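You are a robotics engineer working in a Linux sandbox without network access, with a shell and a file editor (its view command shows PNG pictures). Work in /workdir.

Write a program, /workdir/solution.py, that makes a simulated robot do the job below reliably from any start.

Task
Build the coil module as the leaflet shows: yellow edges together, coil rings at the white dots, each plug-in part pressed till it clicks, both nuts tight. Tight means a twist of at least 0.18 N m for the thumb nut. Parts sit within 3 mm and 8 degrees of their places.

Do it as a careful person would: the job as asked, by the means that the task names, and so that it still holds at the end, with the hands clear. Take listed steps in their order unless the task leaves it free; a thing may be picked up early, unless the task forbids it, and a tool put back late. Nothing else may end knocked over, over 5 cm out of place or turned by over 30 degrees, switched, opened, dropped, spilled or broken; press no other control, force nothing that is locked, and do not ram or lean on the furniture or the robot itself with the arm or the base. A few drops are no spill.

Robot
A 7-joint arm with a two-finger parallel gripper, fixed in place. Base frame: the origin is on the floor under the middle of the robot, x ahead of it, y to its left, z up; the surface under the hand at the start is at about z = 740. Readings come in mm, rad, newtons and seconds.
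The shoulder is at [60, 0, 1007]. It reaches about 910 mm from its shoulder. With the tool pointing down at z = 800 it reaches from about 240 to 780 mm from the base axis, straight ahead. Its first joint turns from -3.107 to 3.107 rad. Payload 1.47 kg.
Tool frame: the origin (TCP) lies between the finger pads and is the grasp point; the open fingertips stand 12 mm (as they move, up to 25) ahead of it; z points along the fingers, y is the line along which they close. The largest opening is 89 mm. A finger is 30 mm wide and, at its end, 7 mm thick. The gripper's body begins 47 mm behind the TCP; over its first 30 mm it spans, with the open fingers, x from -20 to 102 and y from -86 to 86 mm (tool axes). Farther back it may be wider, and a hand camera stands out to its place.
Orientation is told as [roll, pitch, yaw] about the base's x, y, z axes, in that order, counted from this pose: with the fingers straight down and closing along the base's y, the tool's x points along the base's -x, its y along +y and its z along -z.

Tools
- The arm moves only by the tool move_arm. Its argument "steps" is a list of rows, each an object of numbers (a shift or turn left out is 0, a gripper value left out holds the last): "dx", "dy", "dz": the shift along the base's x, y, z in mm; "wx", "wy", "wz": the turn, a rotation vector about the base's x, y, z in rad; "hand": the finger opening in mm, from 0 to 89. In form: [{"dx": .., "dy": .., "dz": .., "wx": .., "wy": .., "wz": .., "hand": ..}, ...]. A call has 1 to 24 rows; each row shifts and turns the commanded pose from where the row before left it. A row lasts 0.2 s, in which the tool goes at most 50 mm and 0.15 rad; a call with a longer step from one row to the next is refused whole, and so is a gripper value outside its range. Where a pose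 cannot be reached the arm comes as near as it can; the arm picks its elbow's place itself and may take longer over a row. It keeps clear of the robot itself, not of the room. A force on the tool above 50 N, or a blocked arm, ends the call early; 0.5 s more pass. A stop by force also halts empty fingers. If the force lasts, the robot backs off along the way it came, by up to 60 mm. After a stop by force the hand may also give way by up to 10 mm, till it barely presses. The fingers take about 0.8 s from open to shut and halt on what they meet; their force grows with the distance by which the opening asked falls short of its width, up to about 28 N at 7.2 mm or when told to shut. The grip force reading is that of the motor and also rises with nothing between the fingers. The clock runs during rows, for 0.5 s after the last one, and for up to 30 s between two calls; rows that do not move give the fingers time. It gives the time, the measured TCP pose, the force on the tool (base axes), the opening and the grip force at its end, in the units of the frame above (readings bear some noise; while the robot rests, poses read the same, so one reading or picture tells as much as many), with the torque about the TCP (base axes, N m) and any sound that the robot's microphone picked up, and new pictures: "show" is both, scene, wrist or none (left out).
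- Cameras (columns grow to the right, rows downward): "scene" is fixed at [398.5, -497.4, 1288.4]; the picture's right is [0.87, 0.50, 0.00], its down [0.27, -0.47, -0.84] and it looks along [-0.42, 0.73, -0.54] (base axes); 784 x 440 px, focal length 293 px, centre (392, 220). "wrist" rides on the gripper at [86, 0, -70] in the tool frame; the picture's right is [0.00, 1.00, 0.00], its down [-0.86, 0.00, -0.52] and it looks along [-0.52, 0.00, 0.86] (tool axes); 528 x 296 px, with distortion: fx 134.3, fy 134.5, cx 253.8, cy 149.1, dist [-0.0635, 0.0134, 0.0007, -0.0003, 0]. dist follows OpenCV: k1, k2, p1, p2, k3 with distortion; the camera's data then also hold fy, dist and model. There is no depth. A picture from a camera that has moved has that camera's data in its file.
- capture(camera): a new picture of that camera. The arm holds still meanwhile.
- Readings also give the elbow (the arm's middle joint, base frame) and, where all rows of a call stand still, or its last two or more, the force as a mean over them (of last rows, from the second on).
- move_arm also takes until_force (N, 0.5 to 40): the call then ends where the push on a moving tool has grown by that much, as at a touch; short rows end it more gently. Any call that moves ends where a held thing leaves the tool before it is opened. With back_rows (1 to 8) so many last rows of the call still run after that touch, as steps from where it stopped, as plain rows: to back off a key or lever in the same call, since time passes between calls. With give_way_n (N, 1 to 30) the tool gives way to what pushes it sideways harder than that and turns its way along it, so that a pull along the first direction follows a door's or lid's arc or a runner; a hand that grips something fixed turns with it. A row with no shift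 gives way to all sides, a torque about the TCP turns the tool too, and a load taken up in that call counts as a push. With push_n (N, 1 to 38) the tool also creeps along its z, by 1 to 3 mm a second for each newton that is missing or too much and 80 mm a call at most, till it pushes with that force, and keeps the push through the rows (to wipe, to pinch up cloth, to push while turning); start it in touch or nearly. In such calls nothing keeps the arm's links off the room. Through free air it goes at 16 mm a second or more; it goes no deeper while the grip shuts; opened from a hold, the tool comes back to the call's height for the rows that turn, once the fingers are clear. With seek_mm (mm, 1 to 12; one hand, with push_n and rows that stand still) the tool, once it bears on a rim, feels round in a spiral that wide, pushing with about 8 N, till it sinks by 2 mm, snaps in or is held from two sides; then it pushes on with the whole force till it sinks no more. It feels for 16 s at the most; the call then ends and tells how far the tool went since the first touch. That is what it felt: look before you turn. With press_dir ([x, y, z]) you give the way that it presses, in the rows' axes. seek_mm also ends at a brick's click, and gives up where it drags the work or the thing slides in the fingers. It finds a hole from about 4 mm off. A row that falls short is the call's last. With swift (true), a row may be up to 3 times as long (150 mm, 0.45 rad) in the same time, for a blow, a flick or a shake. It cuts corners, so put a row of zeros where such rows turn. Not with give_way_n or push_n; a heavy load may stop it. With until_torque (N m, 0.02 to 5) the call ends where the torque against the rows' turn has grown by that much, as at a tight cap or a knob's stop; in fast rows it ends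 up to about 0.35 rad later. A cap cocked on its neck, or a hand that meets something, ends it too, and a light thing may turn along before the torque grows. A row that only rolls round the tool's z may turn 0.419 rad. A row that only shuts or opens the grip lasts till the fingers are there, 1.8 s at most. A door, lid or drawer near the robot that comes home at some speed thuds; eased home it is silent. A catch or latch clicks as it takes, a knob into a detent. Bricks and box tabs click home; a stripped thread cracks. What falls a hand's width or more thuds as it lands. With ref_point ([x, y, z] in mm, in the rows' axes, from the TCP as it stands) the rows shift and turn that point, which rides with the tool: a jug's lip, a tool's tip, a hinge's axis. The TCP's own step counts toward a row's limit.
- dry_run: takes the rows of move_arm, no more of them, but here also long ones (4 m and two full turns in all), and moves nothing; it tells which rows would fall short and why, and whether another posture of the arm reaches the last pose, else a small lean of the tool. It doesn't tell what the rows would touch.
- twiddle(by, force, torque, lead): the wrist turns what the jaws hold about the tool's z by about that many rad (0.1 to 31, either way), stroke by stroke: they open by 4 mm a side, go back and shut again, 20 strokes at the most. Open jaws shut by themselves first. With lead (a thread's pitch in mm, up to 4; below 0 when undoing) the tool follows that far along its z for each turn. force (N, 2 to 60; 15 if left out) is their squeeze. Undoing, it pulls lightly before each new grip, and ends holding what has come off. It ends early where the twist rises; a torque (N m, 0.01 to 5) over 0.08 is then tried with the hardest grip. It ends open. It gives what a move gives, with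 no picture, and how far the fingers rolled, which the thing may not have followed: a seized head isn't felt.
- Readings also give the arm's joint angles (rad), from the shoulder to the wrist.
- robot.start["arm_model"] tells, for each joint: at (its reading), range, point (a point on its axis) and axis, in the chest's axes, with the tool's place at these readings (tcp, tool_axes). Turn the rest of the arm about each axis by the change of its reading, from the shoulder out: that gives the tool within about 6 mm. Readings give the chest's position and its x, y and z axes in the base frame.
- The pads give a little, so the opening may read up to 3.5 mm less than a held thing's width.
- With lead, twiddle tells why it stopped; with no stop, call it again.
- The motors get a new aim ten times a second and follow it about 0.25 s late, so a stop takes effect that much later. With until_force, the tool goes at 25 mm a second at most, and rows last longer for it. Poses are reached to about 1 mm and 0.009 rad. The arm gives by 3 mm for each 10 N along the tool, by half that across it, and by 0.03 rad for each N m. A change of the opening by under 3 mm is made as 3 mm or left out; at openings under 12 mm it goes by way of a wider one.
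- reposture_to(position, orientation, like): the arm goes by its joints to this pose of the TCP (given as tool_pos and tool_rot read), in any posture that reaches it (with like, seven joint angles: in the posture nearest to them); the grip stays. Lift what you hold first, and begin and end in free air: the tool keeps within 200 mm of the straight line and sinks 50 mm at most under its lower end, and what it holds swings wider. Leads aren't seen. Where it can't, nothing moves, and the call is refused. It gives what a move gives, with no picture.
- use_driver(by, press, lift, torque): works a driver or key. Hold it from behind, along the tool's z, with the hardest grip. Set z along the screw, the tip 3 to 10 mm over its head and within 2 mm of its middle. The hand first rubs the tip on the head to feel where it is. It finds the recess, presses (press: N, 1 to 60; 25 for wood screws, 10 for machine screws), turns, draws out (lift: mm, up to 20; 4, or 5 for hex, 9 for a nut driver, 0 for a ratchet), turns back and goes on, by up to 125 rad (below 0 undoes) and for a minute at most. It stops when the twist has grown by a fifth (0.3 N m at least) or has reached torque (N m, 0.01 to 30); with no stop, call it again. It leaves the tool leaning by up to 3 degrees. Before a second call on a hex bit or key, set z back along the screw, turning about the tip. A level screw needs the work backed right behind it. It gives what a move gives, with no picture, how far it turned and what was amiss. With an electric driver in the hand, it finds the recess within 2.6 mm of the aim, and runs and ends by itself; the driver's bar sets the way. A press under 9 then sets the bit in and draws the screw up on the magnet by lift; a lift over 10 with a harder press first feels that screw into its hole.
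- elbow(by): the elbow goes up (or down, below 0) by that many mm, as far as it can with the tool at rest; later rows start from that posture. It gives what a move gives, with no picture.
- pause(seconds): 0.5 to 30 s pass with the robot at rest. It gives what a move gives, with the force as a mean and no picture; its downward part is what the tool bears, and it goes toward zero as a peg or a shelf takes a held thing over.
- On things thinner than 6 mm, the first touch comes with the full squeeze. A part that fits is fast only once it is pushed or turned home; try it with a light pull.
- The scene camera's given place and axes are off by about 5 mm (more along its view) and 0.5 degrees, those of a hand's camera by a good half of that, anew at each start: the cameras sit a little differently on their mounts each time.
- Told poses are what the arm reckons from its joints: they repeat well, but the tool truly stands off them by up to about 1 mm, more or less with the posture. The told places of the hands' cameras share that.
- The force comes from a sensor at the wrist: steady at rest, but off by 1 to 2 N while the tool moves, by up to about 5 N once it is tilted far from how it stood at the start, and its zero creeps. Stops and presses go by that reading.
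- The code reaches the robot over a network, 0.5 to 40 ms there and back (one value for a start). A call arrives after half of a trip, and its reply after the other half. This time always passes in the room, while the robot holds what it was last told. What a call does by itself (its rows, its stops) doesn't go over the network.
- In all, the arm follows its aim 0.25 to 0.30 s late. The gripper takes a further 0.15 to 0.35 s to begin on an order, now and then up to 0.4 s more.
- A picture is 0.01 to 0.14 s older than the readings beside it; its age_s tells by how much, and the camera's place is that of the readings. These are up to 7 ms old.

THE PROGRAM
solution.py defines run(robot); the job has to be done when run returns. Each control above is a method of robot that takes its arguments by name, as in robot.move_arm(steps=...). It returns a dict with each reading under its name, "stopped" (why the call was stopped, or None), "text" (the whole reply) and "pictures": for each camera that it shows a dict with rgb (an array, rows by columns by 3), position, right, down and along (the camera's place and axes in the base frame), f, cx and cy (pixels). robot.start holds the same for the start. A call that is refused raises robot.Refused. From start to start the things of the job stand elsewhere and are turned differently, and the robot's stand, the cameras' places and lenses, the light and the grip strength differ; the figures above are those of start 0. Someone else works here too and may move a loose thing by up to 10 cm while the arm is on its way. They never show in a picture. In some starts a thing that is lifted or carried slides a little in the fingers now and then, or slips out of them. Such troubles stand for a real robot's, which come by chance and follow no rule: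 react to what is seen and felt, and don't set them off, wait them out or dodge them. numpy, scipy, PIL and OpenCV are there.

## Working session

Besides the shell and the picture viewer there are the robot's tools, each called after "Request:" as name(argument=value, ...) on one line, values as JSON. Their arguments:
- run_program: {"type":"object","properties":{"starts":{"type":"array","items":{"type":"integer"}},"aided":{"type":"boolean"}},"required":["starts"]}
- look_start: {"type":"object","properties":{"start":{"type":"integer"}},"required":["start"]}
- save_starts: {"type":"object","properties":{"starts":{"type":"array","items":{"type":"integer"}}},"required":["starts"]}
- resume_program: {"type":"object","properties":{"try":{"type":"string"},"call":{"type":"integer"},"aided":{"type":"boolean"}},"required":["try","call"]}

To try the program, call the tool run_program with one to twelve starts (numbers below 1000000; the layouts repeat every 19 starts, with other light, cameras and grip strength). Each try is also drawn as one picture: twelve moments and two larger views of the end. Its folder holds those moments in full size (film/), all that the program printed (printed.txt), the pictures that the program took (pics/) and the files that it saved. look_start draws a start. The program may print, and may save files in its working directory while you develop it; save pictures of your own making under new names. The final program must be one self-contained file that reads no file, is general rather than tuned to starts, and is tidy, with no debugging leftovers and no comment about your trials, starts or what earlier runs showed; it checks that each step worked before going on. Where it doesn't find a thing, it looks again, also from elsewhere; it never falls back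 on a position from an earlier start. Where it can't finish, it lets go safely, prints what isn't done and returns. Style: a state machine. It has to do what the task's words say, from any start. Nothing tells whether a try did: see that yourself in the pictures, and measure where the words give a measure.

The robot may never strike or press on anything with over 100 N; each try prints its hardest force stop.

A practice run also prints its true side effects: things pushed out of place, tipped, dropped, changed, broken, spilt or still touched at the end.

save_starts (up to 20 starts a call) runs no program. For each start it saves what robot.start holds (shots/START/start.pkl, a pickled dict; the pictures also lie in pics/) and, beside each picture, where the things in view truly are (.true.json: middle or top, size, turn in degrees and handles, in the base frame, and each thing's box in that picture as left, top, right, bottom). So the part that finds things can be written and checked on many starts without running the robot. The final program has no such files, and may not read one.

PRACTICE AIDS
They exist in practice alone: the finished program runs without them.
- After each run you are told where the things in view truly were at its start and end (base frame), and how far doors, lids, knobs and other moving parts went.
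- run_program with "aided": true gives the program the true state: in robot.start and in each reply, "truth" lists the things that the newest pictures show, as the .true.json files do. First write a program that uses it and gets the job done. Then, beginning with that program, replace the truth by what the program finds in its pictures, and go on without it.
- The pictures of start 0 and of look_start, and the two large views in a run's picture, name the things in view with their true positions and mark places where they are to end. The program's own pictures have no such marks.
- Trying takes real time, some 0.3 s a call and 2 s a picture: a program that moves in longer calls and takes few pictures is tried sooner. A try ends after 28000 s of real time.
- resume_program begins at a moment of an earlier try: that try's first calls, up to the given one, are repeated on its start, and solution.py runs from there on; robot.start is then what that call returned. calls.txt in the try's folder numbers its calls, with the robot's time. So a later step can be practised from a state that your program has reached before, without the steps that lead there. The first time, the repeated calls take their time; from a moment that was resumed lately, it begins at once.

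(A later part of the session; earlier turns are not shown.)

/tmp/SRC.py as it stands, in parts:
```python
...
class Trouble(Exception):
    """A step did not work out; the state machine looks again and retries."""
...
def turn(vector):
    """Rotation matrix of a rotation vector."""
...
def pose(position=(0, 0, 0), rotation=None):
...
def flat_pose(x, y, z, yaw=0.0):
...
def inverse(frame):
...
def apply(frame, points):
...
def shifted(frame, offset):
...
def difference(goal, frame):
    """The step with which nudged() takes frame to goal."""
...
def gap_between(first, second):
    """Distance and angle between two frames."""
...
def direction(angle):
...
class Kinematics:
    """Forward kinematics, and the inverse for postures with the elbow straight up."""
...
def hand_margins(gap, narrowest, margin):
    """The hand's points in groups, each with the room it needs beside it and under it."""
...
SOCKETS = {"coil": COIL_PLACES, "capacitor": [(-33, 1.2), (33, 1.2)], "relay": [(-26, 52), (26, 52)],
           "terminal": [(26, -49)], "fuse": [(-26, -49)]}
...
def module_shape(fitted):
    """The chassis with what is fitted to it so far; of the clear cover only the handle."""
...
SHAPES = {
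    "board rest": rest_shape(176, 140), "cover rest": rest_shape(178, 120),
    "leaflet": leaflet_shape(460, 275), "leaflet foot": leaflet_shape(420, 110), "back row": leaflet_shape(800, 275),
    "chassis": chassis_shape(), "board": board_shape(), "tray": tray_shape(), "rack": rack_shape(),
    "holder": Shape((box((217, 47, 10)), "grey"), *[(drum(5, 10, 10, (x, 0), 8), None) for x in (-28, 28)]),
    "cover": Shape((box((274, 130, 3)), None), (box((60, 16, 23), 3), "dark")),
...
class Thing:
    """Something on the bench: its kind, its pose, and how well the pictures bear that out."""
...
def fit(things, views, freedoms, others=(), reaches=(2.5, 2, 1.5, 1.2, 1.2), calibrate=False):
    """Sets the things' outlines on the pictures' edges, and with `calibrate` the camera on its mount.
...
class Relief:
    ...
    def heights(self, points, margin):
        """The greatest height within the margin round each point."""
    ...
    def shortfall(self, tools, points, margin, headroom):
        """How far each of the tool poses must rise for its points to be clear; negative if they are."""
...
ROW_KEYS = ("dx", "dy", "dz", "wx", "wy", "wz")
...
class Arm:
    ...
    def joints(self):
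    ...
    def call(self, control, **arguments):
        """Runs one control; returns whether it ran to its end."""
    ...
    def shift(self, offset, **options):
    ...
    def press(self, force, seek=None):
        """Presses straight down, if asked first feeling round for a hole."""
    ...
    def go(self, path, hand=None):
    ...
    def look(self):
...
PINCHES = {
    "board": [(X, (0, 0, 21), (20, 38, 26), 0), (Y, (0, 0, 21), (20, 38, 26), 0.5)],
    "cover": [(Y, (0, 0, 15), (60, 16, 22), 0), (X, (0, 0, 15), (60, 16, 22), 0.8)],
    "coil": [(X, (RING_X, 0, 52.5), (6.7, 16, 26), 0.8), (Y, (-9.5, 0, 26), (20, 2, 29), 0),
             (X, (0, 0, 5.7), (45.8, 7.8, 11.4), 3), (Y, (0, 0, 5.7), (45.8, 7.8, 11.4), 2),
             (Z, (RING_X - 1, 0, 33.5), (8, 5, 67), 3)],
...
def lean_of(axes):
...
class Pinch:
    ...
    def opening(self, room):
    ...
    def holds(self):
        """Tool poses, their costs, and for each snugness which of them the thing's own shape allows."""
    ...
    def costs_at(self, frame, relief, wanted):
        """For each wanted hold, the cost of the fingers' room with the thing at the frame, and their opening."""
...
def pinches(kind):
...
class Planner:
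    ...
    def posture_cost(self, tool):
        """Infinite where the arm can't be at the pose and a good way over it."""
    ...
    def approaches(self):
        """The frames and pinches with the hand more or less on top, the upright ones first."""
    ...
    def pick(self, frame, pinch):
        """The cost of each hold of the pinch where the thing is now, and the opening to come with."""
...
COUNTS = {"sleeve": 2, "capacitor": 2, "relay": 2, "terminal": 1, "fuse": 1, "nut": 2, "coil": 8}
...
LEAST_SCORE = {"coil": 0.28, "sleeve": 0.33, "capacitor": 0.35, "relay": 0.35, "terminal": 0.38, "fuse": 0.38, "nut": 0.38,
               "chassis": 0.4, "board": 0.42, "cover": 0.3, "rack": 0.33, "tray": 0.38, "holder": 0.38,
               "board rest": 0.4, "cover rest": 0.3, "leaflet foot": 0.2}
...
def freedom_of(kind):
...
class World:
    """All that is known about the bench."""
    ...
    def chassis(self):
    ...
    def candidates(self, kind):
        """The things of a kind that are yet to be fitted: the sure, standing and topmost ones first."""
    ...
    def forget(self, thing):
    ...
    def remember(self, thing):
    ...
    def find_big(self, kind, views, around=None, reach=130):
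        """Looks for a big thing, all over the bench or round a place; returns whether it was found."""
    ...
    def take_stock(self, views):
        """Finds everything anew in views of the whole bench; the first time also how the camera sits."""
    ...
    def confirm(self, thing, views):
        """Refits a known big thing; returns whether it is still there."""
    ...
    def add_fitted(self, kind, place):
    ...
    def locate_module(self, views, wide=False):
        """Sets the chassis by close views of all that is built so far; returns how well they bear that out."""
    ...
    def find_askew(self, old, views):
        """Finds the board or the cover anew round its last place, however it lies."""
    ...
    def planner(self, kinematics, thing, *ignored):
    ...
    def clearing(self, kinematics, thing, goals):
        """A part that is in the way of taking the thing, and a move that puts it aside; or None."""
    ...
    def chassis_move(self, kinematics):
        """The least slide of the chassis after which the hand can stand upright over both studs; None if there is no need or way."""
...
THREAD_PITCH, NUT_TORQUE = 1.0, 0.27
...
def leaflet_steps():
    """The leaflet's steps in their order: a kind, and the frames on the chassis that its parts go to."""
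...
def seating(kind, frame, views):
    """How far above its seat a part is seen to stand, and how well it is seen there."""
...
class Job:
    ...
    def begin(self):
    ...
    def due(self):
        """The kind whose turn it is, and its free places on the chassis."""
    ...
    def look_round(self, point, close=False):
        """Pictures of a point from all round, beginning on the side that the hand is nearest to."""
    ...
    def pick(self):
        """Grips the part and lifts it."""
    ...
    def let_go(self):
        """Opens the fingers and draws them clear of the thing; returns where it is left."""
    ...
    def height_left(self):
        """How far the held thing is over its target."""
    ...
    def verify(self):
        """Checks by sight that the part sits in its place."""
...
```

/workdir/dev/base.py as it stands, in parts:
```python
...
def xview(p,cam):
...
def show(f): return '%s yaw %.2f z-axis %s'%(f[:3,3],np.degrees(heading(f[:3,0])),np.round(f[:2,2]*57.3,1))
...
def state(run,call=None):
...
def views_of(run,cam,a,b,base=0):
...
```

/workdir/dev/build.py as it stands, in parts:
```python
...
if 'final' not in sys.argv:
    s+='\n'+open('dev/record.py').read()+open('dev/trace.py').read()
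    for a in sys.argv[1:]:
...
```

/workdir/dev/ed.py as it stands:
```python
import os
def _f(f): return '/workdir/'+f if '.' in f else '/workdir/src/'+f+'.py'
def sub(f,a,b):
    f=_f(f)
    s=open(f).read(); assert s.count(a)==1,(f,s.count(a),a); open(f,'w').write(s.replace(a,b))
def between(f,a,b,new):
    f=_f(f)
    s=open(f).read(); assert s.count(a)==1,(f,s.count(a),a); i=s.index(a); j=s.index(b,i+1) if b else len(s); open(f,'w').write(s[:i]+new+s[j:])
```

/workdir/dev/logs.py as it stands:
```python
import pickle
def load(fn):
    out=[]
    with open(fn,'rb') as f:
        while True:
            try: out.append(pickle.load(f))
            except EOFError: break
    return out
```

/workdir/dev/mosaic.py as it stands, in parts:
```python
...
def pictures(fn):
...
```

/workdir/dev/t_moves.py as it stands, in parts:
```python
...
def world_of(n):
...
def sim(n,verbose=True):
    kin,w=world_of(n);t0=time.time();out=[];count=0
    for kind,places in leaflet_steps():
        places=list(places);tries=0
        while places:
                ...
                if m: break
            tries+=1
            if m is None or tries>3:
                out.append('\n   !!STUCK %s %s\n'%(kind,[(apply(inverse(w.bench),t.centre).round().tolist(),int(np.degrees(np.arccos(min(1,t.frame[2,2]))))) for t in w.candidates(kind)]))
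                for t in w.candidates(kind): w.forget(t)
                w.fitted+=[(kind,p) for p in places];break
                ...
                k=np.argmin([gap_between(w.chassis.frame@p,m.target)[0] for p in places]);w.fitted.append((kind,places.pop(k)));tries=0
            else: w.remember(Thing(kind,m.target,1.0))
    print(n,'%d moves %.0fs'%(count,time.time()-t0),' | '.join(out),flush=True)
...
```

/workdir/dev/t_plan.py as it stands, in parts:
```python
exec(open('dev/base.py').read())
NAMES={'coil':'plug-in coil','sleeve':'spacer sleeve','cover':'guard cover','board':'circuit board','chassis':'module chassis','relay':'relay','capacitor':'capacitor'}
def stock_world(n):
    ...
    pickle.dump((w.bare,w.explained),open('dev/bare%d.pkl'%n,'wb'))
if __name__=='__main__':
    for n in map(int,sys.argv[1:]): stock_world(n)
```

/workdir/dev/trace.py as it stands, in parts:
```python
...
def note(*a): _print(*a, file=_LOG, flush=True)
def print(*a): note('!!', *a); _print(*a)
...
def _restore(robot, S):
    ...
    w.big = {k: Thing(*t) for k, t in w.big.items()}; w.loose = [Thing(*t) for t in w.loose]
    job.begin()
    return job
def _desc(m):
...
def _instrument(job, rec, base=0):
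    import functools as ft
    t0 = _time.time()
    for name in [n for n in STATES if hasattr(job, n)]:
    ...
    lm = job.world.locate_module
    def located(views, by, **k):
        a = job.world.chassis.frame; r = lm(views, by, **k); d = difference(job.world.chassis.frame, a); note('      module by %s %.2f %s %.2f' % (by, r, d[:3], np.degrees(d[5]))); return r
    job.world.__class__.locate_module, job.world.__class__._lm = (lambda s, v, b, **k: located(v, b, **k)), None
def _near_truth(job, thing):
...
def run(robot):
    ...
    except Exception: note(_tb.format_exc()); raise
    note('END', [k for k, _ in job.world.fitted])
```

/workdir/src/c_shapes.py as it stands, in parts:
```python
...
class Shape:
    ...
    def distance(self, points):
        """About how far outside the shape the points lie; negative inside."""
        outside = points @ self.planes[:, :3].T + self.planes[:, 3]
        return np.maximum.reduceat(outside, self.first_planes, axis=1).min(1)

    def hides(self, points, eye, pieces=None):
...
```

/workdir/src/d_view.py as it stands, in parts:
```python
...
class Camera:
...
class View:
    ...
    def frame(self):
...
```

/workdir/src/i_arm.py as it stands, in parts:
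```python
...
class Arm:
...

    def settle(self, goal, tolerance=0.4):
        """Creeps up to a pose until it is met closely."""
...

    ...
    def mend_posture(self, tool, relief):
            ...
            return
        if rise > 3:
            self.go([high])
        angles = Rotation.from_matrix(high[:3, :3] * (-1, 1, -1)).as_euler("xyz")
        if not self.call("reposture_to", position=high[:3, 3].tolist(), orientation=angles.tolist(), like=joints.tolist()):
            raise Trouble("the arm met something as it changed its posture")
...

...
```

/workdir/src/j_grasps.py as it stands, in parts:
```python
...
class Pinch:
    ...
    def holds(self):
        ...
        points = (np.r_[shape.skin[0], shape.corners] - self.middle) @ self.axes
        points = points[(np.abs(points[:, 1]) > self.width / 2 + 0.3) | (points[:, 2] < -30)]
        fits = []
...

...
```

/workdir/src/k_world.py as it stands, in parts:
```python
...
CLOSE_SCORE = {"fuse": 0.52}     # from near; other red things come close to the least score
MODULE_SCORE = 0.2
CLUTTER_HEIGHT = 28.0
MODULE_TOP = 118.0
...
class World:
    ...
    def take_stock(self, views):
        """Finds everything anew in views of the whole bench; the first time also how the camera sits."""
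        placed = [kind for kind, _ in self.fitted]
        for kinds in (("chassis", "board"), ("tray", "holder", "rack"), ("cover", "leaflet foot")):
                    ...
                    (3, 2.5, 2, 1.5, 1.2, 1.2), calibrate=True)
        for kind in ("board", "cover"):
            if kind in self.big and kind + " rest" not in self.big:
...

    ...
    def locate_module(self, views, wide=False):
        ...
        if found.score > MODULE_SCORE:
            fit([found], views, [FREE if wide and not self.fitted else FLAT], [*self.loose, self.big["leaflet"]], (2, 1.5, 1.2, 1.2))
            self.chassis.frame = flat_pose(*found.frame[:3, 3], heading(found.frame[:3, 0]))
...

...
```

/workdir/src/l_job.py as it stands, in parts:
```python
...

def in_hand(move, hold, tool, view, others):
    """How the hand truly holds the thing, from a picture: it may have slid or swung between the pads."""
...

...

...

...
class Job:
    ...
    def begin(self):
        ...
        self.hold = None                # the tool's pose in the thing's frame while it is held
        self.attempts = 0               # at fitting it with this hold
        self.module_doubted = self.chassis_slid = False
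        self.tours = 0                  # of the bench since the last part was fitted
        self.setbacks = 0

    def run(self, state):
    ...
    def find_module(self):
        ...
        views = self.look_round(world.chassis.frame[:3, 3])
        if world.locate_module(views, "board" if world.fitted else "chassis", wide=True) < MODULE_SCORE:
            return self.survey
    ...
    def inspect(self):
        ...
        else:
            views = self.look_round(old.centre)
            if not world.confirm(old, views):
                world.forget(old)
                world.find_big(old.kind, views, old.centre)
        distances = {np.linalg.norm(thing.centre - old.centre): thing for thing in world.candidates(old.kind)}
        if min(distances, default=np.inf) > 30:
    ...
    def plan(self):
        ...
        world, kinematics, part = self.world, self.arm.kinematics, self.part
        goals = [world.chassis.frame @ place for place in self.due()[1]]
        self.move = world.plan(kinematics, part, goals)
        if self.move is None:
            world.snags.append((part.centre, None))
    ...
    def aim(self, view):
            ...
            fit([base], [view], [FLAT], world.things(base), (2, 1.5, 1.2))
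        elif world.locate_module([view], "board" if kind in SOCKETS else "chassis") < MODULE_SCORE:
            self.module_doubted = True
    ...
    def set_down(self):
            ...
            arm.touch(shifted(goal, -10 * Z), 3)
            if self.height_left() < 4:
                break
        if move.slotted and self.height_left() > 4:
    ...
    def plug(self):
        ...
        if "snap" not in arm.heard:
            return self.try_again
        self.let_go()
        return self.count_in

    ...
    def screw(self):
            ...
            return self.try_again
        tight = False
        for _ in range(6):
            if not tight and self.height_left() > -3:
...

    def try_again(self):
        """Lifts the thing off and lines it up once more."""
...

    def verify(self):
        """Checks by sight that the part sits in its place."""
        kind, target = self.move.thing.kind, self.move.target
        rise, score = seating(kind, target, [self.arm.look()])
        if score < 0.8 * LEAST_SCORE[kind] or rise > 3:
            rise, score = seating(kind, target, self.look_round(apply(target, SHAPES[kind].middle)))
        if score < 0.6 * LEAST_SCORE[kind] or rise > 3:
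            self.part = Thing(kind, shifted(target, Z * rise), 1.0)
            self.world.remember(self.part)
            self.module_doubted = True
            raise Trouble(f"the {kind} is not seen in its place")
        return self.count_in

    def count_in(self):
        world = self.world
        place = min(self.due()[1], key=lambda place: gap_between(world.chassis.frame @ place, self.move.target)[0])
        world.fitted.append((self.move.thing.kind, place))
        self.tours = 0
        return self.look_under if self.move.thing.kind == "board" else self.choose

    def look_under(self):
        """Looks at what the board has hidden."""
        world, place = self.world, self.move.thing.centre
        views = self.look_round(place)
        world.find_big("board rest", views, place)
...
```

```bash
cd /workdir && for s in 8 9 10; do grep -h "FIT\|seating" runs/022_start$s/trace.txt | awk '/FIT/{k=$2;next}{printf "%s %s %s; ",k,$2,$3} END{print ""}'; done; cd dev; cat > e.py <<'EOF'
from ed import *
sub('k_world','''[*self.loose, self.big["leaflet"]], (2''','''self.loose, (2''')
sub('k_world','MODULE_SCORE = 0.2\n','MODULE_SCORE = 0.15\n')
between('k_world','''        placed = [kind for kind, _ in self.fitted]''','''        for kind in ("board", "cover"):''','''        placed = ["chassis", *dict(self.fitted)] if self.fitted else []
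        if placed:
            self.locate_module(views, wide=True)
        for kinds in (("chassis", "board"), ("tray", "holder", "rack"), ("cover", "leaflet foot")):
            for kind in kinds:
                if kind not in placed and not self.confirm(self.big.get(kind), views):
                    self.find_big(kind, views)
            if "chassis" not in self.big:
                raise Trouble("the chassis is not to be seen")
            plates = list(filter(None, map(self.big.get, ("chassis", "board", "tray", "holder", "rack"))))
            if not placed and "cover" not in kinds:
                fit(plates, views, [freedom_of(plate.kind) for plate in plates], plates,
                    (3, 2.5, 2, 1.5, 1.2, 1.2), calibrate=True)
''')
sub('l_job','''world.locate_module(views, "board" if world.fitted else "chassis", wide=True)''','''world.locate_module(views, wide=True)''')
sub('l_job','''world.locate_module([view], "board" if kind in SOCKETS else "chassis")''','''world.locate_module([view])''')
between('l_job','''            views = self.look_round(old.centre)
''','''        distances = ''','''            world.find_askew(old, self.look_round(old.centre))
''')
sub('l_job','''        goals = [world.chassis.frame @ place for place in self.due()[1]]
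''','''        goals = [world.chassis.frame @ place for place in self.due()[1]]
        goals = [goal for goal in goals if is_over(part.frame, goal)] or goals
''')
sub('l_job','''        self.attempts = 0
        if not arm''' if False else '''        self.attempts = 0
        if not self.arm.shift''','''        self.attempts = 0
        if thing.kind == "nut" and is_over(thing.frame, self.move.target):
            self.move.target = shifted(self.arm.tool @ inverse(self.hold), -Z * self.height_left())
            return self.screw
        if not self.arm.shift''')
sub('l_job','''def in_hand(move''','''def is_over(frame, place):
    return np.linalg.norm((frame - place)[:2, 3]) < 5 and frame[2, 2] > 0.97


def in_hand(move''')
between('l_job','''            if self.height_left() < 4:
                if self.move.thing.kind == "cover"''','''        return self.try_again

    def screw''','''            if self.move.thing.kind == "cover" and self.height_left() < 8:
                arm.wiggle(5, 1.8)
            if self.height_left() < 3.5:
                self.let_go()
                return self.verify
            if self.height_left() > before - 2:
                seeks += 1
                if seeks > 3:
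                    break
                arm.press(8, seek=4 if self.height_left() > 8 else 2)
''')
between('l_job','''        tight = False
''','''    def try_again''','''        for _ in range(7):
            if self.height_left() < -1:
                arm.shift(Z * (1 - self.height_left()))
            arm.call("twiddle", by=25, lead=THREAD_PITCH, torque=NUT_TORQUE)
            if "torque asked" in (arm.reading["stopped"] or ""):
                self.let_go()
                return self.verify
        self.part = self.let_go()
        self.world.remember(self.part)
        raise Trouble("the nut did not get tight")

''')
between('l_job','''    def verify(self):''','''    def look_under''','''    def verify(self):
        """Checks by sight that the part sits in its place; in doubt, from all round."""
        world, kind, place = self.world, self.move.thing.kind, self.place_aimed_at()
        rise, score = seating(kind, self.move.target, [self.arm.look()])
        if score < 0.8 * LEAST_SCORE[kind] or rise > 3:
            views = self.look_round(apply(self.move.target, SHAPES[kind].middle))
            world.locate_module(views)
            rise, score = seating(kind, world.chassis.frame @ place, views)
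        if score < 0.5 * LEAST_SCORE[kind] or rise > 4:
            self.part = Thing(kind, shifted(world.chassis.frame @ place, Z * rise), 1.0)
            world.remember(self.part)
            self.module_doubted = True
            raise Trouble(f"the {kind} is not seen in its place")
        return self.count_in

    def place_aimed_at(self):
        return min(self.due()[1], key=lambda place: gap_between(self.world.chassis.frame @ place, self.move.target)[0])

    def count_in(self):
        self.world.add_fitted(self.move.thing.kind, self.place_aimed_at())
        self.tours = 0
        return self.look_under if self.move.thing.kind == "board" else self.choose

''')
sub('i_arm','''    def settle(self''','''    def wiggle(self, force, radius):
        """Presses straight down while going twice round a small circle."""
        spots = [0 * X, *(radius * direction(angle) for angle in np.arange(17) * math.pi / 4), 0 * X]
        self.call("move_arm", steps=[dict(zip(ROW_KEYS, step)) for step in np.diff(spots, axis=0).tolist()],
                  push_n=force, press_dir=[0, 0, -1])

    def settle(self''')
between('i_arm','''        if not self.call("reposture_to"''','''        if rise > 3:
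            self.go([tool])''','''        with contextlib.suppress(Trouble):          # if it is refused, the posture will have to do
            self.call("reposture_to", position=high[:3, 3].tolist(), orientation=angles.tolist(), like=joints.tolist())
        if self.reading["stopped"]:
            raise Trouble("the arm met something as it changed its posture")
''')
sub('a_geometry','import functools\n','import contextlib\nimport functools\n')
sub('dev/trace.py','''    def located(views, by, **k):
        a = job.world.chassis.frame; r = lm(views, by, **k); d = difference(job.world.chassis.frame, a); note('      module by %s %.2f %s %.2f' % (by, r, d[:3], np.degrees(d[5]))); return r
    job.world.__class__.locate_module, job.world.__class__._lm = (lambda s, v, b, **k: located(v, b, **k)), None''','''    def located(views, **k):
        a = job.world.chassis.frame; r = lm(views, **k); d = difference(job.world.chassis.frame, a); note('      module by %d %.2f %s %.2f' % (len(views), r, d[:3], np.degrees(d[5]))); return r
    job.world.__class__.locate_module = lambda s, v, **k: located(v, **k)''')
sub('dev/trace.py','''    job.begin()
''','''    job.begin(); SHAPES['module'] = module_shape(w.fitted)
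''')
sub('dev/trace.py','''    note('END', ''','''    import resource
    note('END', resource.getrusage(0).ru_maxrss // 1000, 'MB', '%.0f s cpu' % _time.process_time(), len(job.world.fitted)); return
    note('END', ''')
EOF
python e.py; cat > x.py <<'EOF'
from base import *
import resource
run='022_start9'
kin,cam,w=state(run);SHAPES['module']=module_shape(w.fitted)
for a,b in ((1116,1128),(1128,1136),(1143,1151)):
    V=views_of(run,cam,a,b)[:3];T=[t for t in V[0].truth if 'cover' in t['name']][0]
    old=Thing('cover',pose((620,380,755),turn(Z*2.2)));w.big['cover']=old;t0=time.time();w.find_askew(old,V);t=w.big.get('cover')
    print([v.call for v in V],T['centre'],t and (t.centre,round(t.score,2),show(t.frame)),'%.1fs'%(time.time()-t0))
V=views_of(run,cam,1097,1106)[:3];old=Thing('cover',pose((746,250,759),turn(Z*np.radians(127))));w.big['cover']=old;w.find_askew(old,V);t=w.big['cover'];print(t.centre,t.score,show(t.frame))
for run,a,b in (('022_start10',60,70),('022_start10',874,880),('022_start10',1150,1160)):
    kin,cam,w=state(run,max(b,100));w.fitted=w.fitted if b>100 else [];SHAPES['module']=module_shape(w.fitted);V=views_of(run,cam,a,b)[-3:];ref=state(run,100)[2].chassis.frame
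    for d in ((0,0,0),(10,5,0),(30,-20,.1),(-70,60,.4),(90,10,-.7)):
        w.chassis.frame=ref@flat_pose(d[0],d[1],0,d[2]);s1=[w.locate_module([v]) for v in V[:1]];w.chassis.frame=ref@flat_pose(d[0],d[1],0,d[2]);t0=time.time();s=w.locate_module(V,wide=True)
        print(len(w.fitted),d,'single %.2f wide %.2f'%(s1[0],s),difference(w.chassis.frame,ref)[[0,1,2,5]]*(1,1,1,57),'%.1fs'%(time.time()-t0))
EOF
export OMP_NUM_THREADS=1; python x.py; cd ..; /usr/bin/time -f %MkB python dev/t_plan.py 0 2>&1 | tail -3
```

```text
board 0.0 0.44; sleeve 6.0 0.48; sleeve 3.0 0.33; sleeve 0.0 0.40; cover -1.5 0.42; nut -0.5 0.57; nut -1.0 0.60; 
board 0.5 0.45; sleeve 1.0 0.48; sleeve -1.0 0.41; 
board 0.5 0.41; sleeve 6.5 0.35; sleeve 3.0 0.19; sleeve -1.5 0.49; sleeve -0.5 0.42; cover 3.0 0.46; 
[1121, 1123, 1128] [692.0, 344.0, 804.0] (array([698.12, 330.08, 798.46]), np.float64(0.45), '[695.82 333.09 786.03] yaw 118.34 z-axis [ 10.1 -13.2]') 2.8s
[1128, 1131, 1133] [692.0, 344.0, 804.0] (array([691.3 , 343.77, 803.43]), np.float64(0.51), '[688.77 346.69 791.02] yaw -61.63 z-axis [ 11.2 -12.9]') 2.9s
[1146, 1148, 1150] [692.0, 344.0, 803.0] (array([691.26, 343.89, 801.12]), np.float64(0.52), '[689.35 346.01 788.43] yaw 118.07 z-axis [ 8.4 -9.3]') 2.4s
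[746.53 249.27 772.83] 0.5111256172843078 [746.51 249.27 759.83] yaw 127.20 z-axis [0.1 0. ]
0 (0, 0, 0) single 0.66 wide 0.73 [-0.01  0.07 -0.11  0.03] 0.3s
0 (10, 5, 0) single 0.66 wide 0.73 [-0.02  0.1  -0.13  0.03] 0.1s
0 (30, -20, 0.1) single 0.28 wide 0.73 [-0.01  0.08 -0.12  0.02] 1.5s
0 (-70, 60, 0.4) single 0.17 wide 0.73 [-0.    0.08 -0.12  0.02] 1.3s
0 (90, 10, -0.7) single 0.09 wide 0.73 [-0.01  0.08 -0.12  0.02] 1.1s
15 (0, 0, 0) single 0.44 wide 0.54 [ 0.05 -0.33  0.    0.08] 2.4s
15 (10, 5, 0) single 0.45 wide 0.54 [ 0.06 -0.37  0.09  0.11] 1.8s
15 (30, -20, 0.1) single 0.04 wide 0.54 [ 0.07 -0.37  0.09  0.1 ] 16.4s
15 (-70, 60, 0.4) single 0.02 wide 0.54 [ 0.07 -0.37  0.09  0.09] 8.2s
15 (90, 10, -0.7) single 0.04 wide 0.54 [ 0.06 -0.36  0.09  0.12] 6.3s
18 (0, 0, 0) single 0.30 wide 0.34 [-0.   -0.05 -0.    0.03] 17.5s
18 (10, 5, 0) single 0.31 wide 0.34 [ 0.01 -0.01  0.09  0.05] 6.2s
18 (30, -20, 0.1) single 0.06 wide 0.34 [ 0.   -0.01  0.09  0.04] 4.9s
18 (-70, 60, 0.4) single 0.02 wide 0.34 [-0.   -0.    0.09  0.03] 6.5s
18 (90, 10, -0.7) single 0.01 wide 0.34 [ 0.01 -0.01  0.09  0.04] 8.9s
bash: line 316: /usr/bin/time: No such file or directory
```

```bash
cd /workdir && export OMP_NUM_THREADS=1 && cat > dev/x.py <<'EOF'
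exec(open('/workdir/dev/t_plan.py').read().replace("if __name__=='__main__'","if 0").replace("open('dev/base.py')","open('/workdir/dev/base.py')"))
import resource
n=int(sys.argv[1])
st,P=pictures(glob.glob('runs/022_start%d/log.pkl'%n)[0]);P=[p for p in P if p['call']<=61];print(len(P),resource.getrusage(0).ru_maxrss//1000)
survey=lambda n:(st,P)
stock_world(n);print(resource.getrusage(0).ru_maxrss//1000)
EOF
python dev/x.py 6; grep -n "def pictures" -A12 dev/mosaic.py; cat dev/logs.py
```

```text
26 103
6 85s leaflet 44 chassis 60 board 56 tray 55 holder 49 rack 46 cover 49 cover r 46 | slee 61,58 capa 62,51 rela 65,59 term 61 fuse 63,57 nut 74,69,40 coil 50,49,49,48,48,48,47,45
   err  missing {'fuse': -1, 'nut': -1} nut tilt [0, 0, 43]
695
39:def pictures(fn):
40-    L=load(fn);pics=[];last=L[0][2]
41-    for i,(name,k,r) in enumerate(L[1:]):
42-        if not isinstance(r,dict): continue
43-        if 'tool_pos' in r: last=r
44-        if r.get('pictures') and 'wrist' in r['pictures']:
45-            p=dict(r['pictures']['wrist']);p['reading']=last;p['truth']=r.get('truth');p['call']=i+1;pics.append(p)
46-    return L[0][2],pics
47-def zoom(p,c,half=28,n=200,up=(0,0,1)):
48-    """virtual pinhole view centred on c"""
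49-    c=np.array(c,float);d=c-p['position'];d/=np.linalg.norm(d)
50-    ex=np.array(p['right'])-d*(d@p['right']);ex/=np.linalg.norm(ex);ey=np.cross(ex,d)
51-    return rectify(p,c,ex,ey,2*half,2*half,2*half/n)
import pickle
def load(fn):
    out=[]
    with open(fn,'rb') as f:
        while True:
            try: out.append(pickle.load(f))
            except EOFError: break
    return out
```

```bash
cd /workdir && export OMP_NUM_THREADS=1 && cat > dev/y.py <<'EOF'
from base import *
import resource,tracemalloc
n=6
st,P=pictures(glob.glob('runs/022_start%d/log.pkl'%n)[0]);P=[p for p in P if p['call']<=61]
tracemalloc.start()
def spy(obj,name):
    f=getattr(obj,name) if not isinstance(obj,dict) else obj[name]
    def g(*a,**k):
        tracemalloc.reset_peak();t0=time.time();r=f(*a,**k);c,p=tracemalloc.get_traced_memory()
        if time.time()-t0>.7: print(name,[x for x in a if isinstance(x,str)],'%.1fs now %d peak %d'%(time.time()-t0,c>>20,p>>20),end=' | ')
        return r
    obj.__setitem__(name,g) if isinstance(obj,dict) else setattr(obj,name,g)
import base
G=base.World.take_stock.__globals__
for nme in ('find_bench','find_plate','fit','spot'): spy(G,nme)
spy(Space,'__init__');spy(Space,'patches');spy(World,'note_bare_table')
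cam=Camera();V=[xview(p,cam) for p in P];kin=Kinematics(st);w=World(kin.shoulder,V);w.take_stock(V)
EOF
cd dev; python y.py
```

```text
find_bench [] 2.8s now 108 peak 158 | find_plate ['chassis'] 17.8s now 187 peak 226 | find_plate ['board'] 11.4s now 194 peak 225 | fit [] 1.9s now 194 peak 207 | find_plate ['tray'] 11.9s now 215 peak 249 | find_plate ['holder'] 10.4s now 215 peak 250 | find_plate ['rack'] 9.7s now 216 peak 249 | fit [] 4.1s now 216 peak 229 | find_plate ['cover'] 3.1s now 219 peak 246 | find_plate ['leaflet foot'] 1.2s now 219 peak 241 | find_plate ['board rest'] 2.1s now 219 peak 237 | find_plate ['cover rest'] 1.5s now 220 peak 238 | __init__ [] 3.9s now 290 peak 363 | spot ['capacitor'] 1.7s now 291 peak 292 | spot ['relay'] 1.1s now 293 peak 317 | spot ['relay'] 1.3s now 293 peak 300 | spot ['relay'] 0.8s now 293 peak 301 | spot ['relay'] 0.8s now 293 peak 301 | patches ['green'] 2.9s now 293 peak 521 | spot ['terminal'] 1.9s now 294 peak 301 | spot ['terminal'] 0.8s now 294 peak 300 | spot ['terminal'] 0.7s now 294 peak 301 | spot ['fuse'] 2.6s now 294 peak 302 | spot ['nut'] 1.4s now 295 peak 297 | spot ['nut'] 1.5s now 295 peak 297 | spot ['nut'] 0.7s now 295 peak 297 | spot ['coil'] 2.4s now 295 peak 302 | spot ['coil'] 1.1s now 295 peak 302 | spot ['coil'] 0.9s now 295 peak 302 | spot ['coil'] 1.1s now 295 peak 302 | spot ['coil'] 0.8s now 295 peak 300 | spot ['coil'] 1.0s now 295 peak 302 | spot ['coil'] 1.1s now 295 peak 302 | spot ['coil'] 1.0s now 295 peak 302 | spot ['coil'] 0.9s now 295 peak 302 | spot ['coil'] 1.0s now 295 peak 303 | spot ['coil'] 1.2s now 295 peak 303 | 
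```

```bash
cd /workdir/dev && export OMP_NUM_THREADS=1 && cat > e.py <<'EOF'
from ed import *
sub('c_shapes','''        outside = points @ self.planes[:, :3].T + self.planes[:, 3]
        return np.maximum.reduceat(outside, self.first_planes, axis=1).min(1)
''','''        outsides = (part @ self.planes[:, :3].T + self.planes[:, 3] for part in np.array_split(points, len(points) // 2000 + 1))
        return np.concatenate([np.maximum.reduceat(outside, self.first_planes, axis=1).min(1) for outside in outsides])
''')
sub('dev/t_moves.py','''    for kind,places in leaflet_steps():
''','''    if m:=w.chassis_move(kin): w.chassis.frame=m.target;out.append('slide')
    for kind,places in leaflet_steps():
''')
sub('dev/t_moves.py','''            tries+=1
''','''            for t2 in w.candidates(kind) if m is None else ():
                if c:=w.clearing(kin,t2,[w.chassis.frame@p for p in places]): t,m=c;tries-=1;out.append('CLEAR '+t.kind);break
            tries+=1
''')
sub('dev/t_moves.py','''                for t in w.candidates(kind): w.forget(t)''','''                pickle.dump((n,kind,[(x.kind,x.frame,x.score) for x in [*w.big.values(),*w.loose]],w.fitted,w.explained),open('dev/stuck_%d_%s.pkl'%(n,kind),'wb'))
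                for t in w.candidates(kind): w.forget(t)''')
sub('dev/t_moves.py','''w.remember(Thing(kind,m.target,1.0))''','''w.remember(Thing(m.thing.kind,m.target,1.0))''')
EOF
python e.py; cd ..; (python dev/t_moves.py q 6 > /tmp/a.txt &); python dev/t_moves.py q 7; cat /tmp/a.txt; cat dev/t_top.py
```

```text
7 32 moves 312s slide | scoi w7 o19/19 60>38 c3.7 | scoi w7 o19/19 54>30 c3.5 | 
   !!STUCK capacitor [([194.0, 226.0, 8.0], 89)]
 | srel w29 o37/41 36>30 c3.8 | 
   !!STUCK relay [([216.0, 58.0, 17.0], 0)]
 | sfus w29 o41/41 34>52 c4.4 | 
   !!STUCK nut [([6.0, 58.0, 8.0], 0)]

6 29 moves 66s scoi w7 o19/19 8>75 c4.1 | scoi w7 o19/19 16>75 c5.1 | scoi w7 o19/19 4>75 c4.8 | scoi w7 o19/19 2>83 c4.7 | 
   !!STUCK fuse [([-400.0, 414.0, 26.0], 29)]

from base import *
def topview(B,V,T,res=0.85,z=8):
    xs=np.arange(-600,600,res);ys=np.arange(470,-10,-res)
    P=apply(B,np.stack(np.broadcast_arrays(xs[None],ys[:,None],z),-1)).astype(np.float32)
    best=np.zeros(P.shape[:2]);out=np.zeros(P.shape,np.uint8)
    for v in V:
        uv=v.project(P);m=sample(v.clear,uv)>.99;d=np.linalg.norm(P-v.eye,axis=-1);q=m/d
        im=np.clip(sample(v.image,uv,cv2.INTER_CUBIC)*(140/v.table[1]),0,255);k=q>best;out[k]=im[k];best[k]=q[k]
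    for t in T:
        if t.kind in COUNTS:
            c=apply(inverse(B),t.centre);cv2.putText(out,'%s%.0f'%(t.kind[:2],100*t.score),(int((c[0]+600)/res),int((470-c[1])/res)-8),0,.38,(255,255,0),1)
    s=apply(inverse(B),[60,0,740.])
    for r in (700,): cv2.circle(out,(int((s[0]+600)/res),int((470-s[1])/res)),int(r/res),(255,0,0),1)
    return out
if __name__=='__main__':
    ims=[]
    for n in map(int,sys.argv[1:]):
        st,B,hw,T,V=stock(n);ims.append(topview(B,V,T))
    mont(ims,'v/a.png',1)
```

```bash
cd /workdir/dev && export OMP_NUM_THREADS=1 && python t_top.py 7
```

```text
(no output)
```

View /workdir/v/a.png

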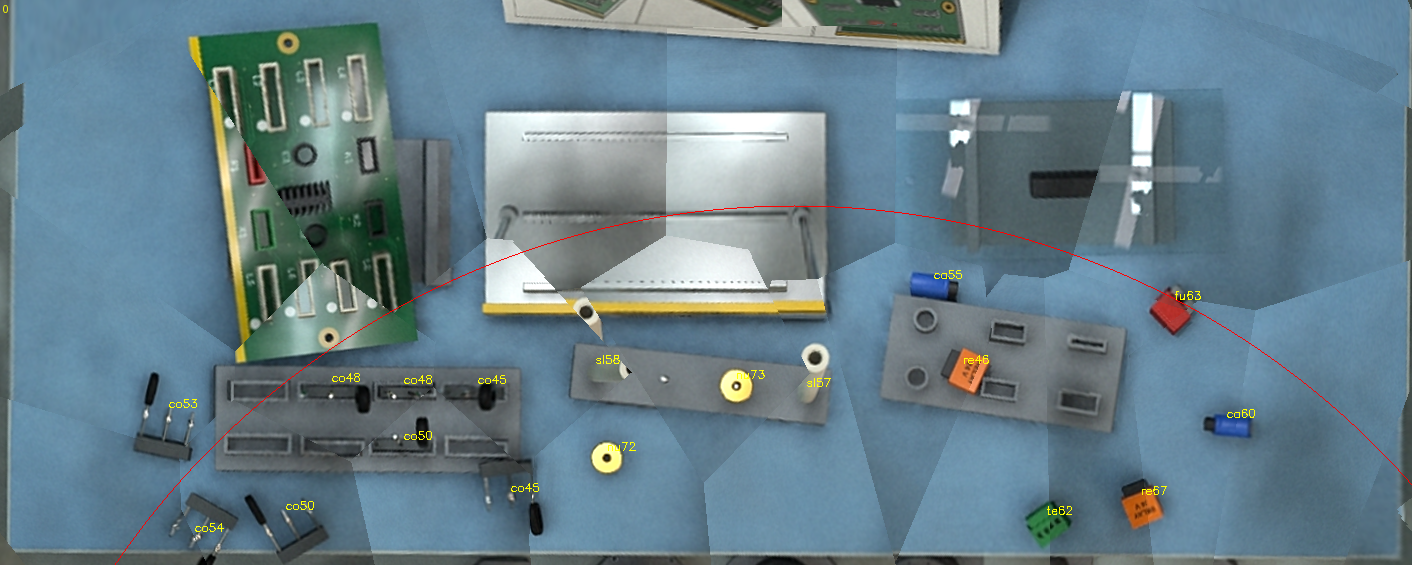

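```bash
cd /workdir && sed -n 1,86p src/b_kinematics.py && cat > dev/x.py <<'EOF'
from base import *
exec(open('dev/t_moves.py').read().split('\n',1)[1].replace("__name__=='__main__'","0"))
def stuck(n,kind):
    kin,w=world_of(n);_,_,T,w.fitted,w.explained=pickle.load(open('dev/stuck_%d_%s.pkl'%(n,kind),'rb'))
    w.big={t[0]:Thing(*t) for t in T if t[0] not in COUNTS};w.loose=[Thing(*t) for t in T if t[0] in COUNTS];return kin,w
if __name__=='__main__':
    kin,w=stuck(7,'capacitor')
    for k,P in leaflet_steps(): print(k,[int(np.linalg.norm(((w.chassis.frame@p)[:3,3]-kin.shoulder)[:2])) for p in P],end=' ')
    t=w.candidates('capacitor')[0];print('\n',t.centre,t.frame[:3,2]);pl=w.planner(kin,t);R=pl.relief
    ok=[(round(pl.pick(f,p)[0].min(),1),p.width,int(np.degrees(lean_of(f[:3,:3]@p.axes)))) for f,p in pl.approaches()];print(sorted(ok)[:10])
    a=t.frame[:3,2]*(1,1,0);b=np.cross(Z,a)
    print(np.array([[R.heights(t.centre+a*i+b*j,0.01) for i in range(-40,41,4)] for j in range(-32,33,4)]).astype(int))
EOF
cd dev; cp x.py t_stuck.py; python x.py
```

```text
# ---------------------------------------------------------------- the arm's kinematics

class Kinematics:
    """Forward kinematics, and the inverse for postures with the elbow straight up."""

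    AXES = (Z, Y, Z, Y, Z, Y, Z)

    def __init__(self, start):
        model = start["arm_model"]
        self.limits = np.array(model["range"])
        chest = np.array(start["chest position"])
        frame, points = np.eye(4), []
        for point, axis, reading in zip(model["point"], model["axis"], model["at"]):
            point = chest + point
            points.append(apply(frame, point))
            back = turn(-unit(axis) * reading)
            frame = frame @ pose(point - back @ point, back)
        self.shoulder = points[1]
        self.upper = points[3] - points[1]
        self.fore = points[5] - points[3]
        self.hand = apply(frame, chest + model["tcp"]) - points[5]
        self.tool_axes = np.round(frame[:3, :3] @ np.array(model["tool_axes"]).T)

    def links(self, joints):
        """Frames of the upper arm, forearm, wrist and tool."""
        frame, result = pose(self.shoulder), []
        offsets = {3: self.upper, 4: self.fore, 6: self.hand}
        for index, (axis, angle) in enumerate(zip(self.AXES, joints)):
            if index in offsets:
                result.append(frame)
                frame = frame @ pose(offsets[index])
            frame = frame @ pose(rotation=turn(axis * angle))
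        return result + [frame @ pose(rotation=self.tool_axes)]

    def forward(self, joints):
        return self.links(joints)[-1]

    def _for_last_joint(self, tool, last):
        axes = tool[:3, :3] @ self.tool_axes.T
        cos, sin = np.cos(last)[:, None], np.sin(last)[:, None]
        wrist_x = cos * axes[:, 0] - sin * axes[:, 1]
        wrist_y = sin * axes[:, 0] + cos * axes[:, 1]
        wrist = tool[:3, 3] - self.hand[0] * wrist_x - self.hand[2] * axes[:, 2] - self.shoulder
        upper, fore = np.linalg.norm(self.upper), np.linalg.norm(self.fore)
        span = np.linalg.norm(wrist, axis=1)
        bend = np.arccos(np.clip((span ** 2 - upper ** 2 - fore ** 2) / (2 * upper * fore), -1, 1))
        slope = np.arctan2(np.hypot(wrist[:, 0], wrist[:, 1]), wrist[:, 2])
        slope -= np.arctan2(fore * np.sin(bend), upper + fore * np.cos(bend))
        first = np.arctan2(wrist[:, 1], wrist[:, 0])
        second = slope - math.atan2(self.upper[0], self.upper[2])
        pitch = slope + bend - math.atan2(self.fore[0], self.fore[2])
        fore_z = np.c_[np.cos(first) * np.sin(pitch), np.sin(first) * np.sin(pitch), np.cos(pitch)]
        fore_y = np.c_[-np.sin(first), np.cos(first), 0 * first]
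        fore_x = np.c_[np.cos(first) * np.cos(pitch), np.sin(first) * np.cos(pitch), -np.sin(pitch)]
        fifth = np.arctan2(-(fore_x * wrist_y).sum(1), (fore_y * wrist_y).sum(1))
        sixth = np.arctan2(-(fore_z * wrist_x).sum(1), fore_z @ axes[:, 2])
        joints = np.c_[first, second, 0 * first, pitch - second, fifth, sixth, last]
        return joints, (fore_z * wrist_y).sum(1), upper + fore - span

    def postures(self, tool, spare=4.0):
        """All joint sets that reach the tool pose with `spare` mm of stretch left."""
        last = np.linspace(-2.85, 2.85, 96)
        misfit = self._for_last_joint(tool, last)[1]
        index = np.nonzero(misfit[:-1] * misfit[1:] <= 0)[0]
        share = misfit[index] / (misfit[index] - misfit[index + 1] + 1e-12)
        joints, _, slack = self._for_last_joint(tool, last[index] + share * (last[1] - last[0]))
        inside = (joints > self.limits[:, 0] + 0.15) & (joints < self.limits[:, 1] - 0.15)
        return joints[inside.all(1) & (slack > spare) & (np.abs(joints[:, 4]) < 2.0)]

    @staticmethod
    def awkwardness(joints):
        """0 for an easy posture; grows near a straight wrist, a stretched arm or a joint's end."""
        return (4.0 * max(0.0, 0.5 - abs(joints[5])) + 0.5 * (joints[5] < 0)
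                + 3.0 * max(0.0, 0.85 - joints[3]) + 3.0 * max(0.0, joints[3] - 2.6)
                + 1.5 * max(0.0, abs(joints[6]) - 2.3) + 1.0 * max(0.0, abs(joints[4]) - 1.2))

    def solve(self, tool, near=None, spare=4.0):
        """The easiest posture for a tool pose (or the one nearest to `near`), or None."""
        options = self.postures(tool, spare)
        if not len(options):
            return None
        if near is None:
            return min(options, key=self.awkwardness)
        return min(options, key=lambda joints: np.abs(joints - near).max())


board [687] coil [644, 677, 711, 744, 639, 672, 706, 740] capacitor [690, 688] relay [740, 739] terminal [638] fuse [639] sleeve [702, 695] cover [687] nut [702, 695] 
 [586.13 366.94 748.42] [-0.63  0.77  0.  ]
[(np.float64(inf), 18.0, 0), (np.float64(inf), 18.0, 0), (np.float64(inf), 18.0, 7), (np.float64(inf), 18.0, 7), (np.float64(inf), 18.0, 7), (np.float64(inf), 18.0, 7), (np.float64(inf), 18.0, 14), (np.float64(inf), 18.0, 14), (np.float64(inf), 18.0, 14), (np.float64(inf), 18.0, 14)]
[[ 0  0  0  0 22 22 22 22 22 22 22 22 22 22 22 22 22 22  0  0  0]
 [ 0  0  0  0  0  0  0  0  0  0  0  0  0 22 22 22 22 22  0  0  0]
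 [ 0  0  0  0  0  0  0  0  0  0  0  0  0  0  0  0  0  0  0  0  0]
 [ 0  0  0  0  0  0  0  0  0  0  0  0  0  0  0  0  0  0  0  0  0]
 [ 0  0  0  0  0  0  0  0  0  0  0  0  0  0  0  0  0  0  0  0  0]
 [ 0  0  0  0  0  0  0  0  0  0  0  0  0  0  0  0  0  0  0  0  0]
 [ 0  0  0  0  0  0  0  0  0  0  0  0  0  0  0  0  0  0  0  0  0]
 [ 0  0  0  0  0  0  0  0  0  0  0  0  0  0  0  0  0  0  0  0  0]
 [ 0  0  0  0  0  0  0  0  0  0  0  0  0  0  0  0  0  0  0  0  0]
 [ 0  0  0  0  0  0  0  0  0  0  0  0  0  0  0  0  0  0  0  0  0]
 [ 0  0  0  0  0  0  0  0  0  0  0  0  0  0  0  0  0  0  0  0  0]
 [10  0  0 10 10 10 10 10 10 10 10 10 10 10 10 10 10 10 10  0  0]
 [10 10 10 10 10 10 10 10 10 10 10 10 10 10 10 10 10 10 10  0  0]
 [10 10 10 10 10 10 10 10 10 10 10 10 10 10 10 10 10 10 10  0  0]
 [10 10 10 10 10 10 10 10 10 10 17 17 17 17 10 10 10 10 10  0  0]
 [10 10 10 10 10 10 10 10 10 17 17 17 17 17 10 10 10 10 10  0  0]
 [10 10 10 10 10 10 10 10 10 17 17 17 17 17 10 10 10 10 10  0  0]]
```

```bash
cd /workdir/dev && cat > x.py <<'EOF'
from t_stuck import *
kin,w=stuck(7,'capacitor')
t=w.candidates('capacitor')[0];pl=w.planner(kin,t);R=pl.relief
ok=[(round(pl.pick(f,p)[0].min(),1),p.width,int(np.degrees(lean_of(f[:3,:3]@p.axes))),round(pl.posture_cost(f@p.holds[0][0]),1)) for f,p in pl.approaches() if p.width>30];print(ok[:8])
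f,p=[(f,p) for f,p in pl.approaches() if p.width>30 and np.isfinite(pl.posture_cost(f@p.holds[0][0]))][0]
tools,c,fits=p.holds;print(len(tools),[x.sum() for x in fits])
for pts,*sp in hand_margins(p.opening(2.5),p.width,0.0):
    s=R.shortfall(f@tools,pts,*sp);print(sp,s.min(),(s<0).sum())
a=t.frame[:3,2]*(1,1,0);b=np.cross(Z,a)
print(np.array([[R.heights(t.centre+a*i+b*j,0.01) for i in range(-60,61,6)] for j in range(-32,33,8)]).astype(int))
EOF
python x.py
```

```text
[(np.float64(inf), 39.0, 0, inf), (np.float64(inf), 39.0, 0, np.float64(0.0)), (np.float64(inf), 39.0, 0, inf), (np.float64(inf), 39.0, 0, np.float64(0.0)), (np.float64(inf), 39.0, 0, inf), (np.float64(inf), 39.0, 0, np.float64(0.0)), (np.float64(inf), 39.0, 6, inf), (np.float64(inf), 39.0, 6, np.float64(0.0))]
228 [np.int64(0), np.int64(0), np.int64(0)]
[0.0, 1.0] -11.222278108973796 24
[1.5, 3.0] -33.92278613277597 228
[10, 8.0] -43.62320239622511 228
[[ 0  0  0  0  0  0 22 22 22 22 22 22 22 22 22 22  0  0  0  0  0]
 [ 0  0  0  0  0  0  0  0  0  0  0  0  0  0  0  0  0  0  0  0  0]
 [ 0  0  0  0  0  0  0  0  0  0  0  0  0  0  0  0  0  0  0  0  0]
 [ 0  0  0  0  0  0  0  0  0  0  0  0  0  0  0  0  0  0  0  0  0]
 [ 0  0  0  0  0  0  0  0  0  0  0  0  0  0  0  0  0  0  0  0 10]
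 [ 0  0  0  0  0  0  0  0  0  0  0  0  0  0  0  0  0  0  0  0 10]
 [10 10 10 10 10 10 10 10 10 10 10 10 10 10 10 10  0  0  0  0 10]
 [10 10 10 10 10 10 10 10 10 10 17 17 17 10 10 10  0  0  0 16 16]
 [17 17 10 10 10 10 10 10 10 10 17 17 17 10 10 10  0  0  0  0  0]]
```

```bash
cd /workdir/dev && cat > e.py <<'EOF'
from ed import *
sub('j_grasps','self.width / 2 + 0.3)','self.width / 2 + 0.5)')
EOF
python e.py; cat > x.py <<'EOF'
from t_stuck import *
for k in PINCHES:
    P=pinches(k);print(k,[sum(p.holds[2][2].any() for p in P[i:i+96]) for i in range(0,len(P),96)],end='; ')
kin,w=stuck(7,'relay')
print([(k,f[:2,3]) for k,f in w.fitted if k=='relay'])
t=w.candidates('relay')[0];pl=w.planner(kin,t);R=pl.relief
for place in SOCKETS['relay']:
  goal=w.chassis.frame@pose((*place,21))
  for p in pinches('relay'):
    l=np.degrees(lean_of(goal[:3,:3]@p.axes))
    if l<32 and len(p.holds[0]):
        T=p.holds[0];pc=min(pl.posture_cost(goal@x) for x in T[::7])
        if np.isfinite(pc): print(place,p.width,int(l),round(pc,1),p.costs_at(goal,R,np.ones(len(T),bool))[0].min(),pl.pick(t.frame,p)[0].min())
EOF
python x.py
```

```text
board [np.int64(53), np.int64(38)]; cover [np.int64(38), np.int64(54)]; coil [np.int64(90), np.int64(46), np.int64(96), np.int64(90), np.int64(96)]; capacitor [np.int64(96), np.int64(96)]; relay [np.int64(96), np.int64(96), np.int64(96)]; terminal [np.int64(96), np.int64(96), np.int64(96)]; fuse [np.int64(96), np.int64(96), np.int64(96)]; sleeve [np.int64(90), np.int64(92), np.int64(96)]; nut [np.int64(96), np.int64(96)]; chassis [np.int64(14), np.int64(31)]; [('relay', array([26., 52.]))]
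(-26, 52) 29.0 7 0.0 inf inf
(-26, 52) 29.0 14 0.0 inf inf
(-26, 52) 29.0 22 0.0 inf inf
(-26, 52) 29.0 29 0.8 inf inf
(26, 52) 29.0 7 0.0 inf inf
(26, 52) 29.0 14 0.0 inf inf
(26, 52) 29.0 22 0.0 inf inf
(26, 52) 29.0 29 0.9 inf inf
```

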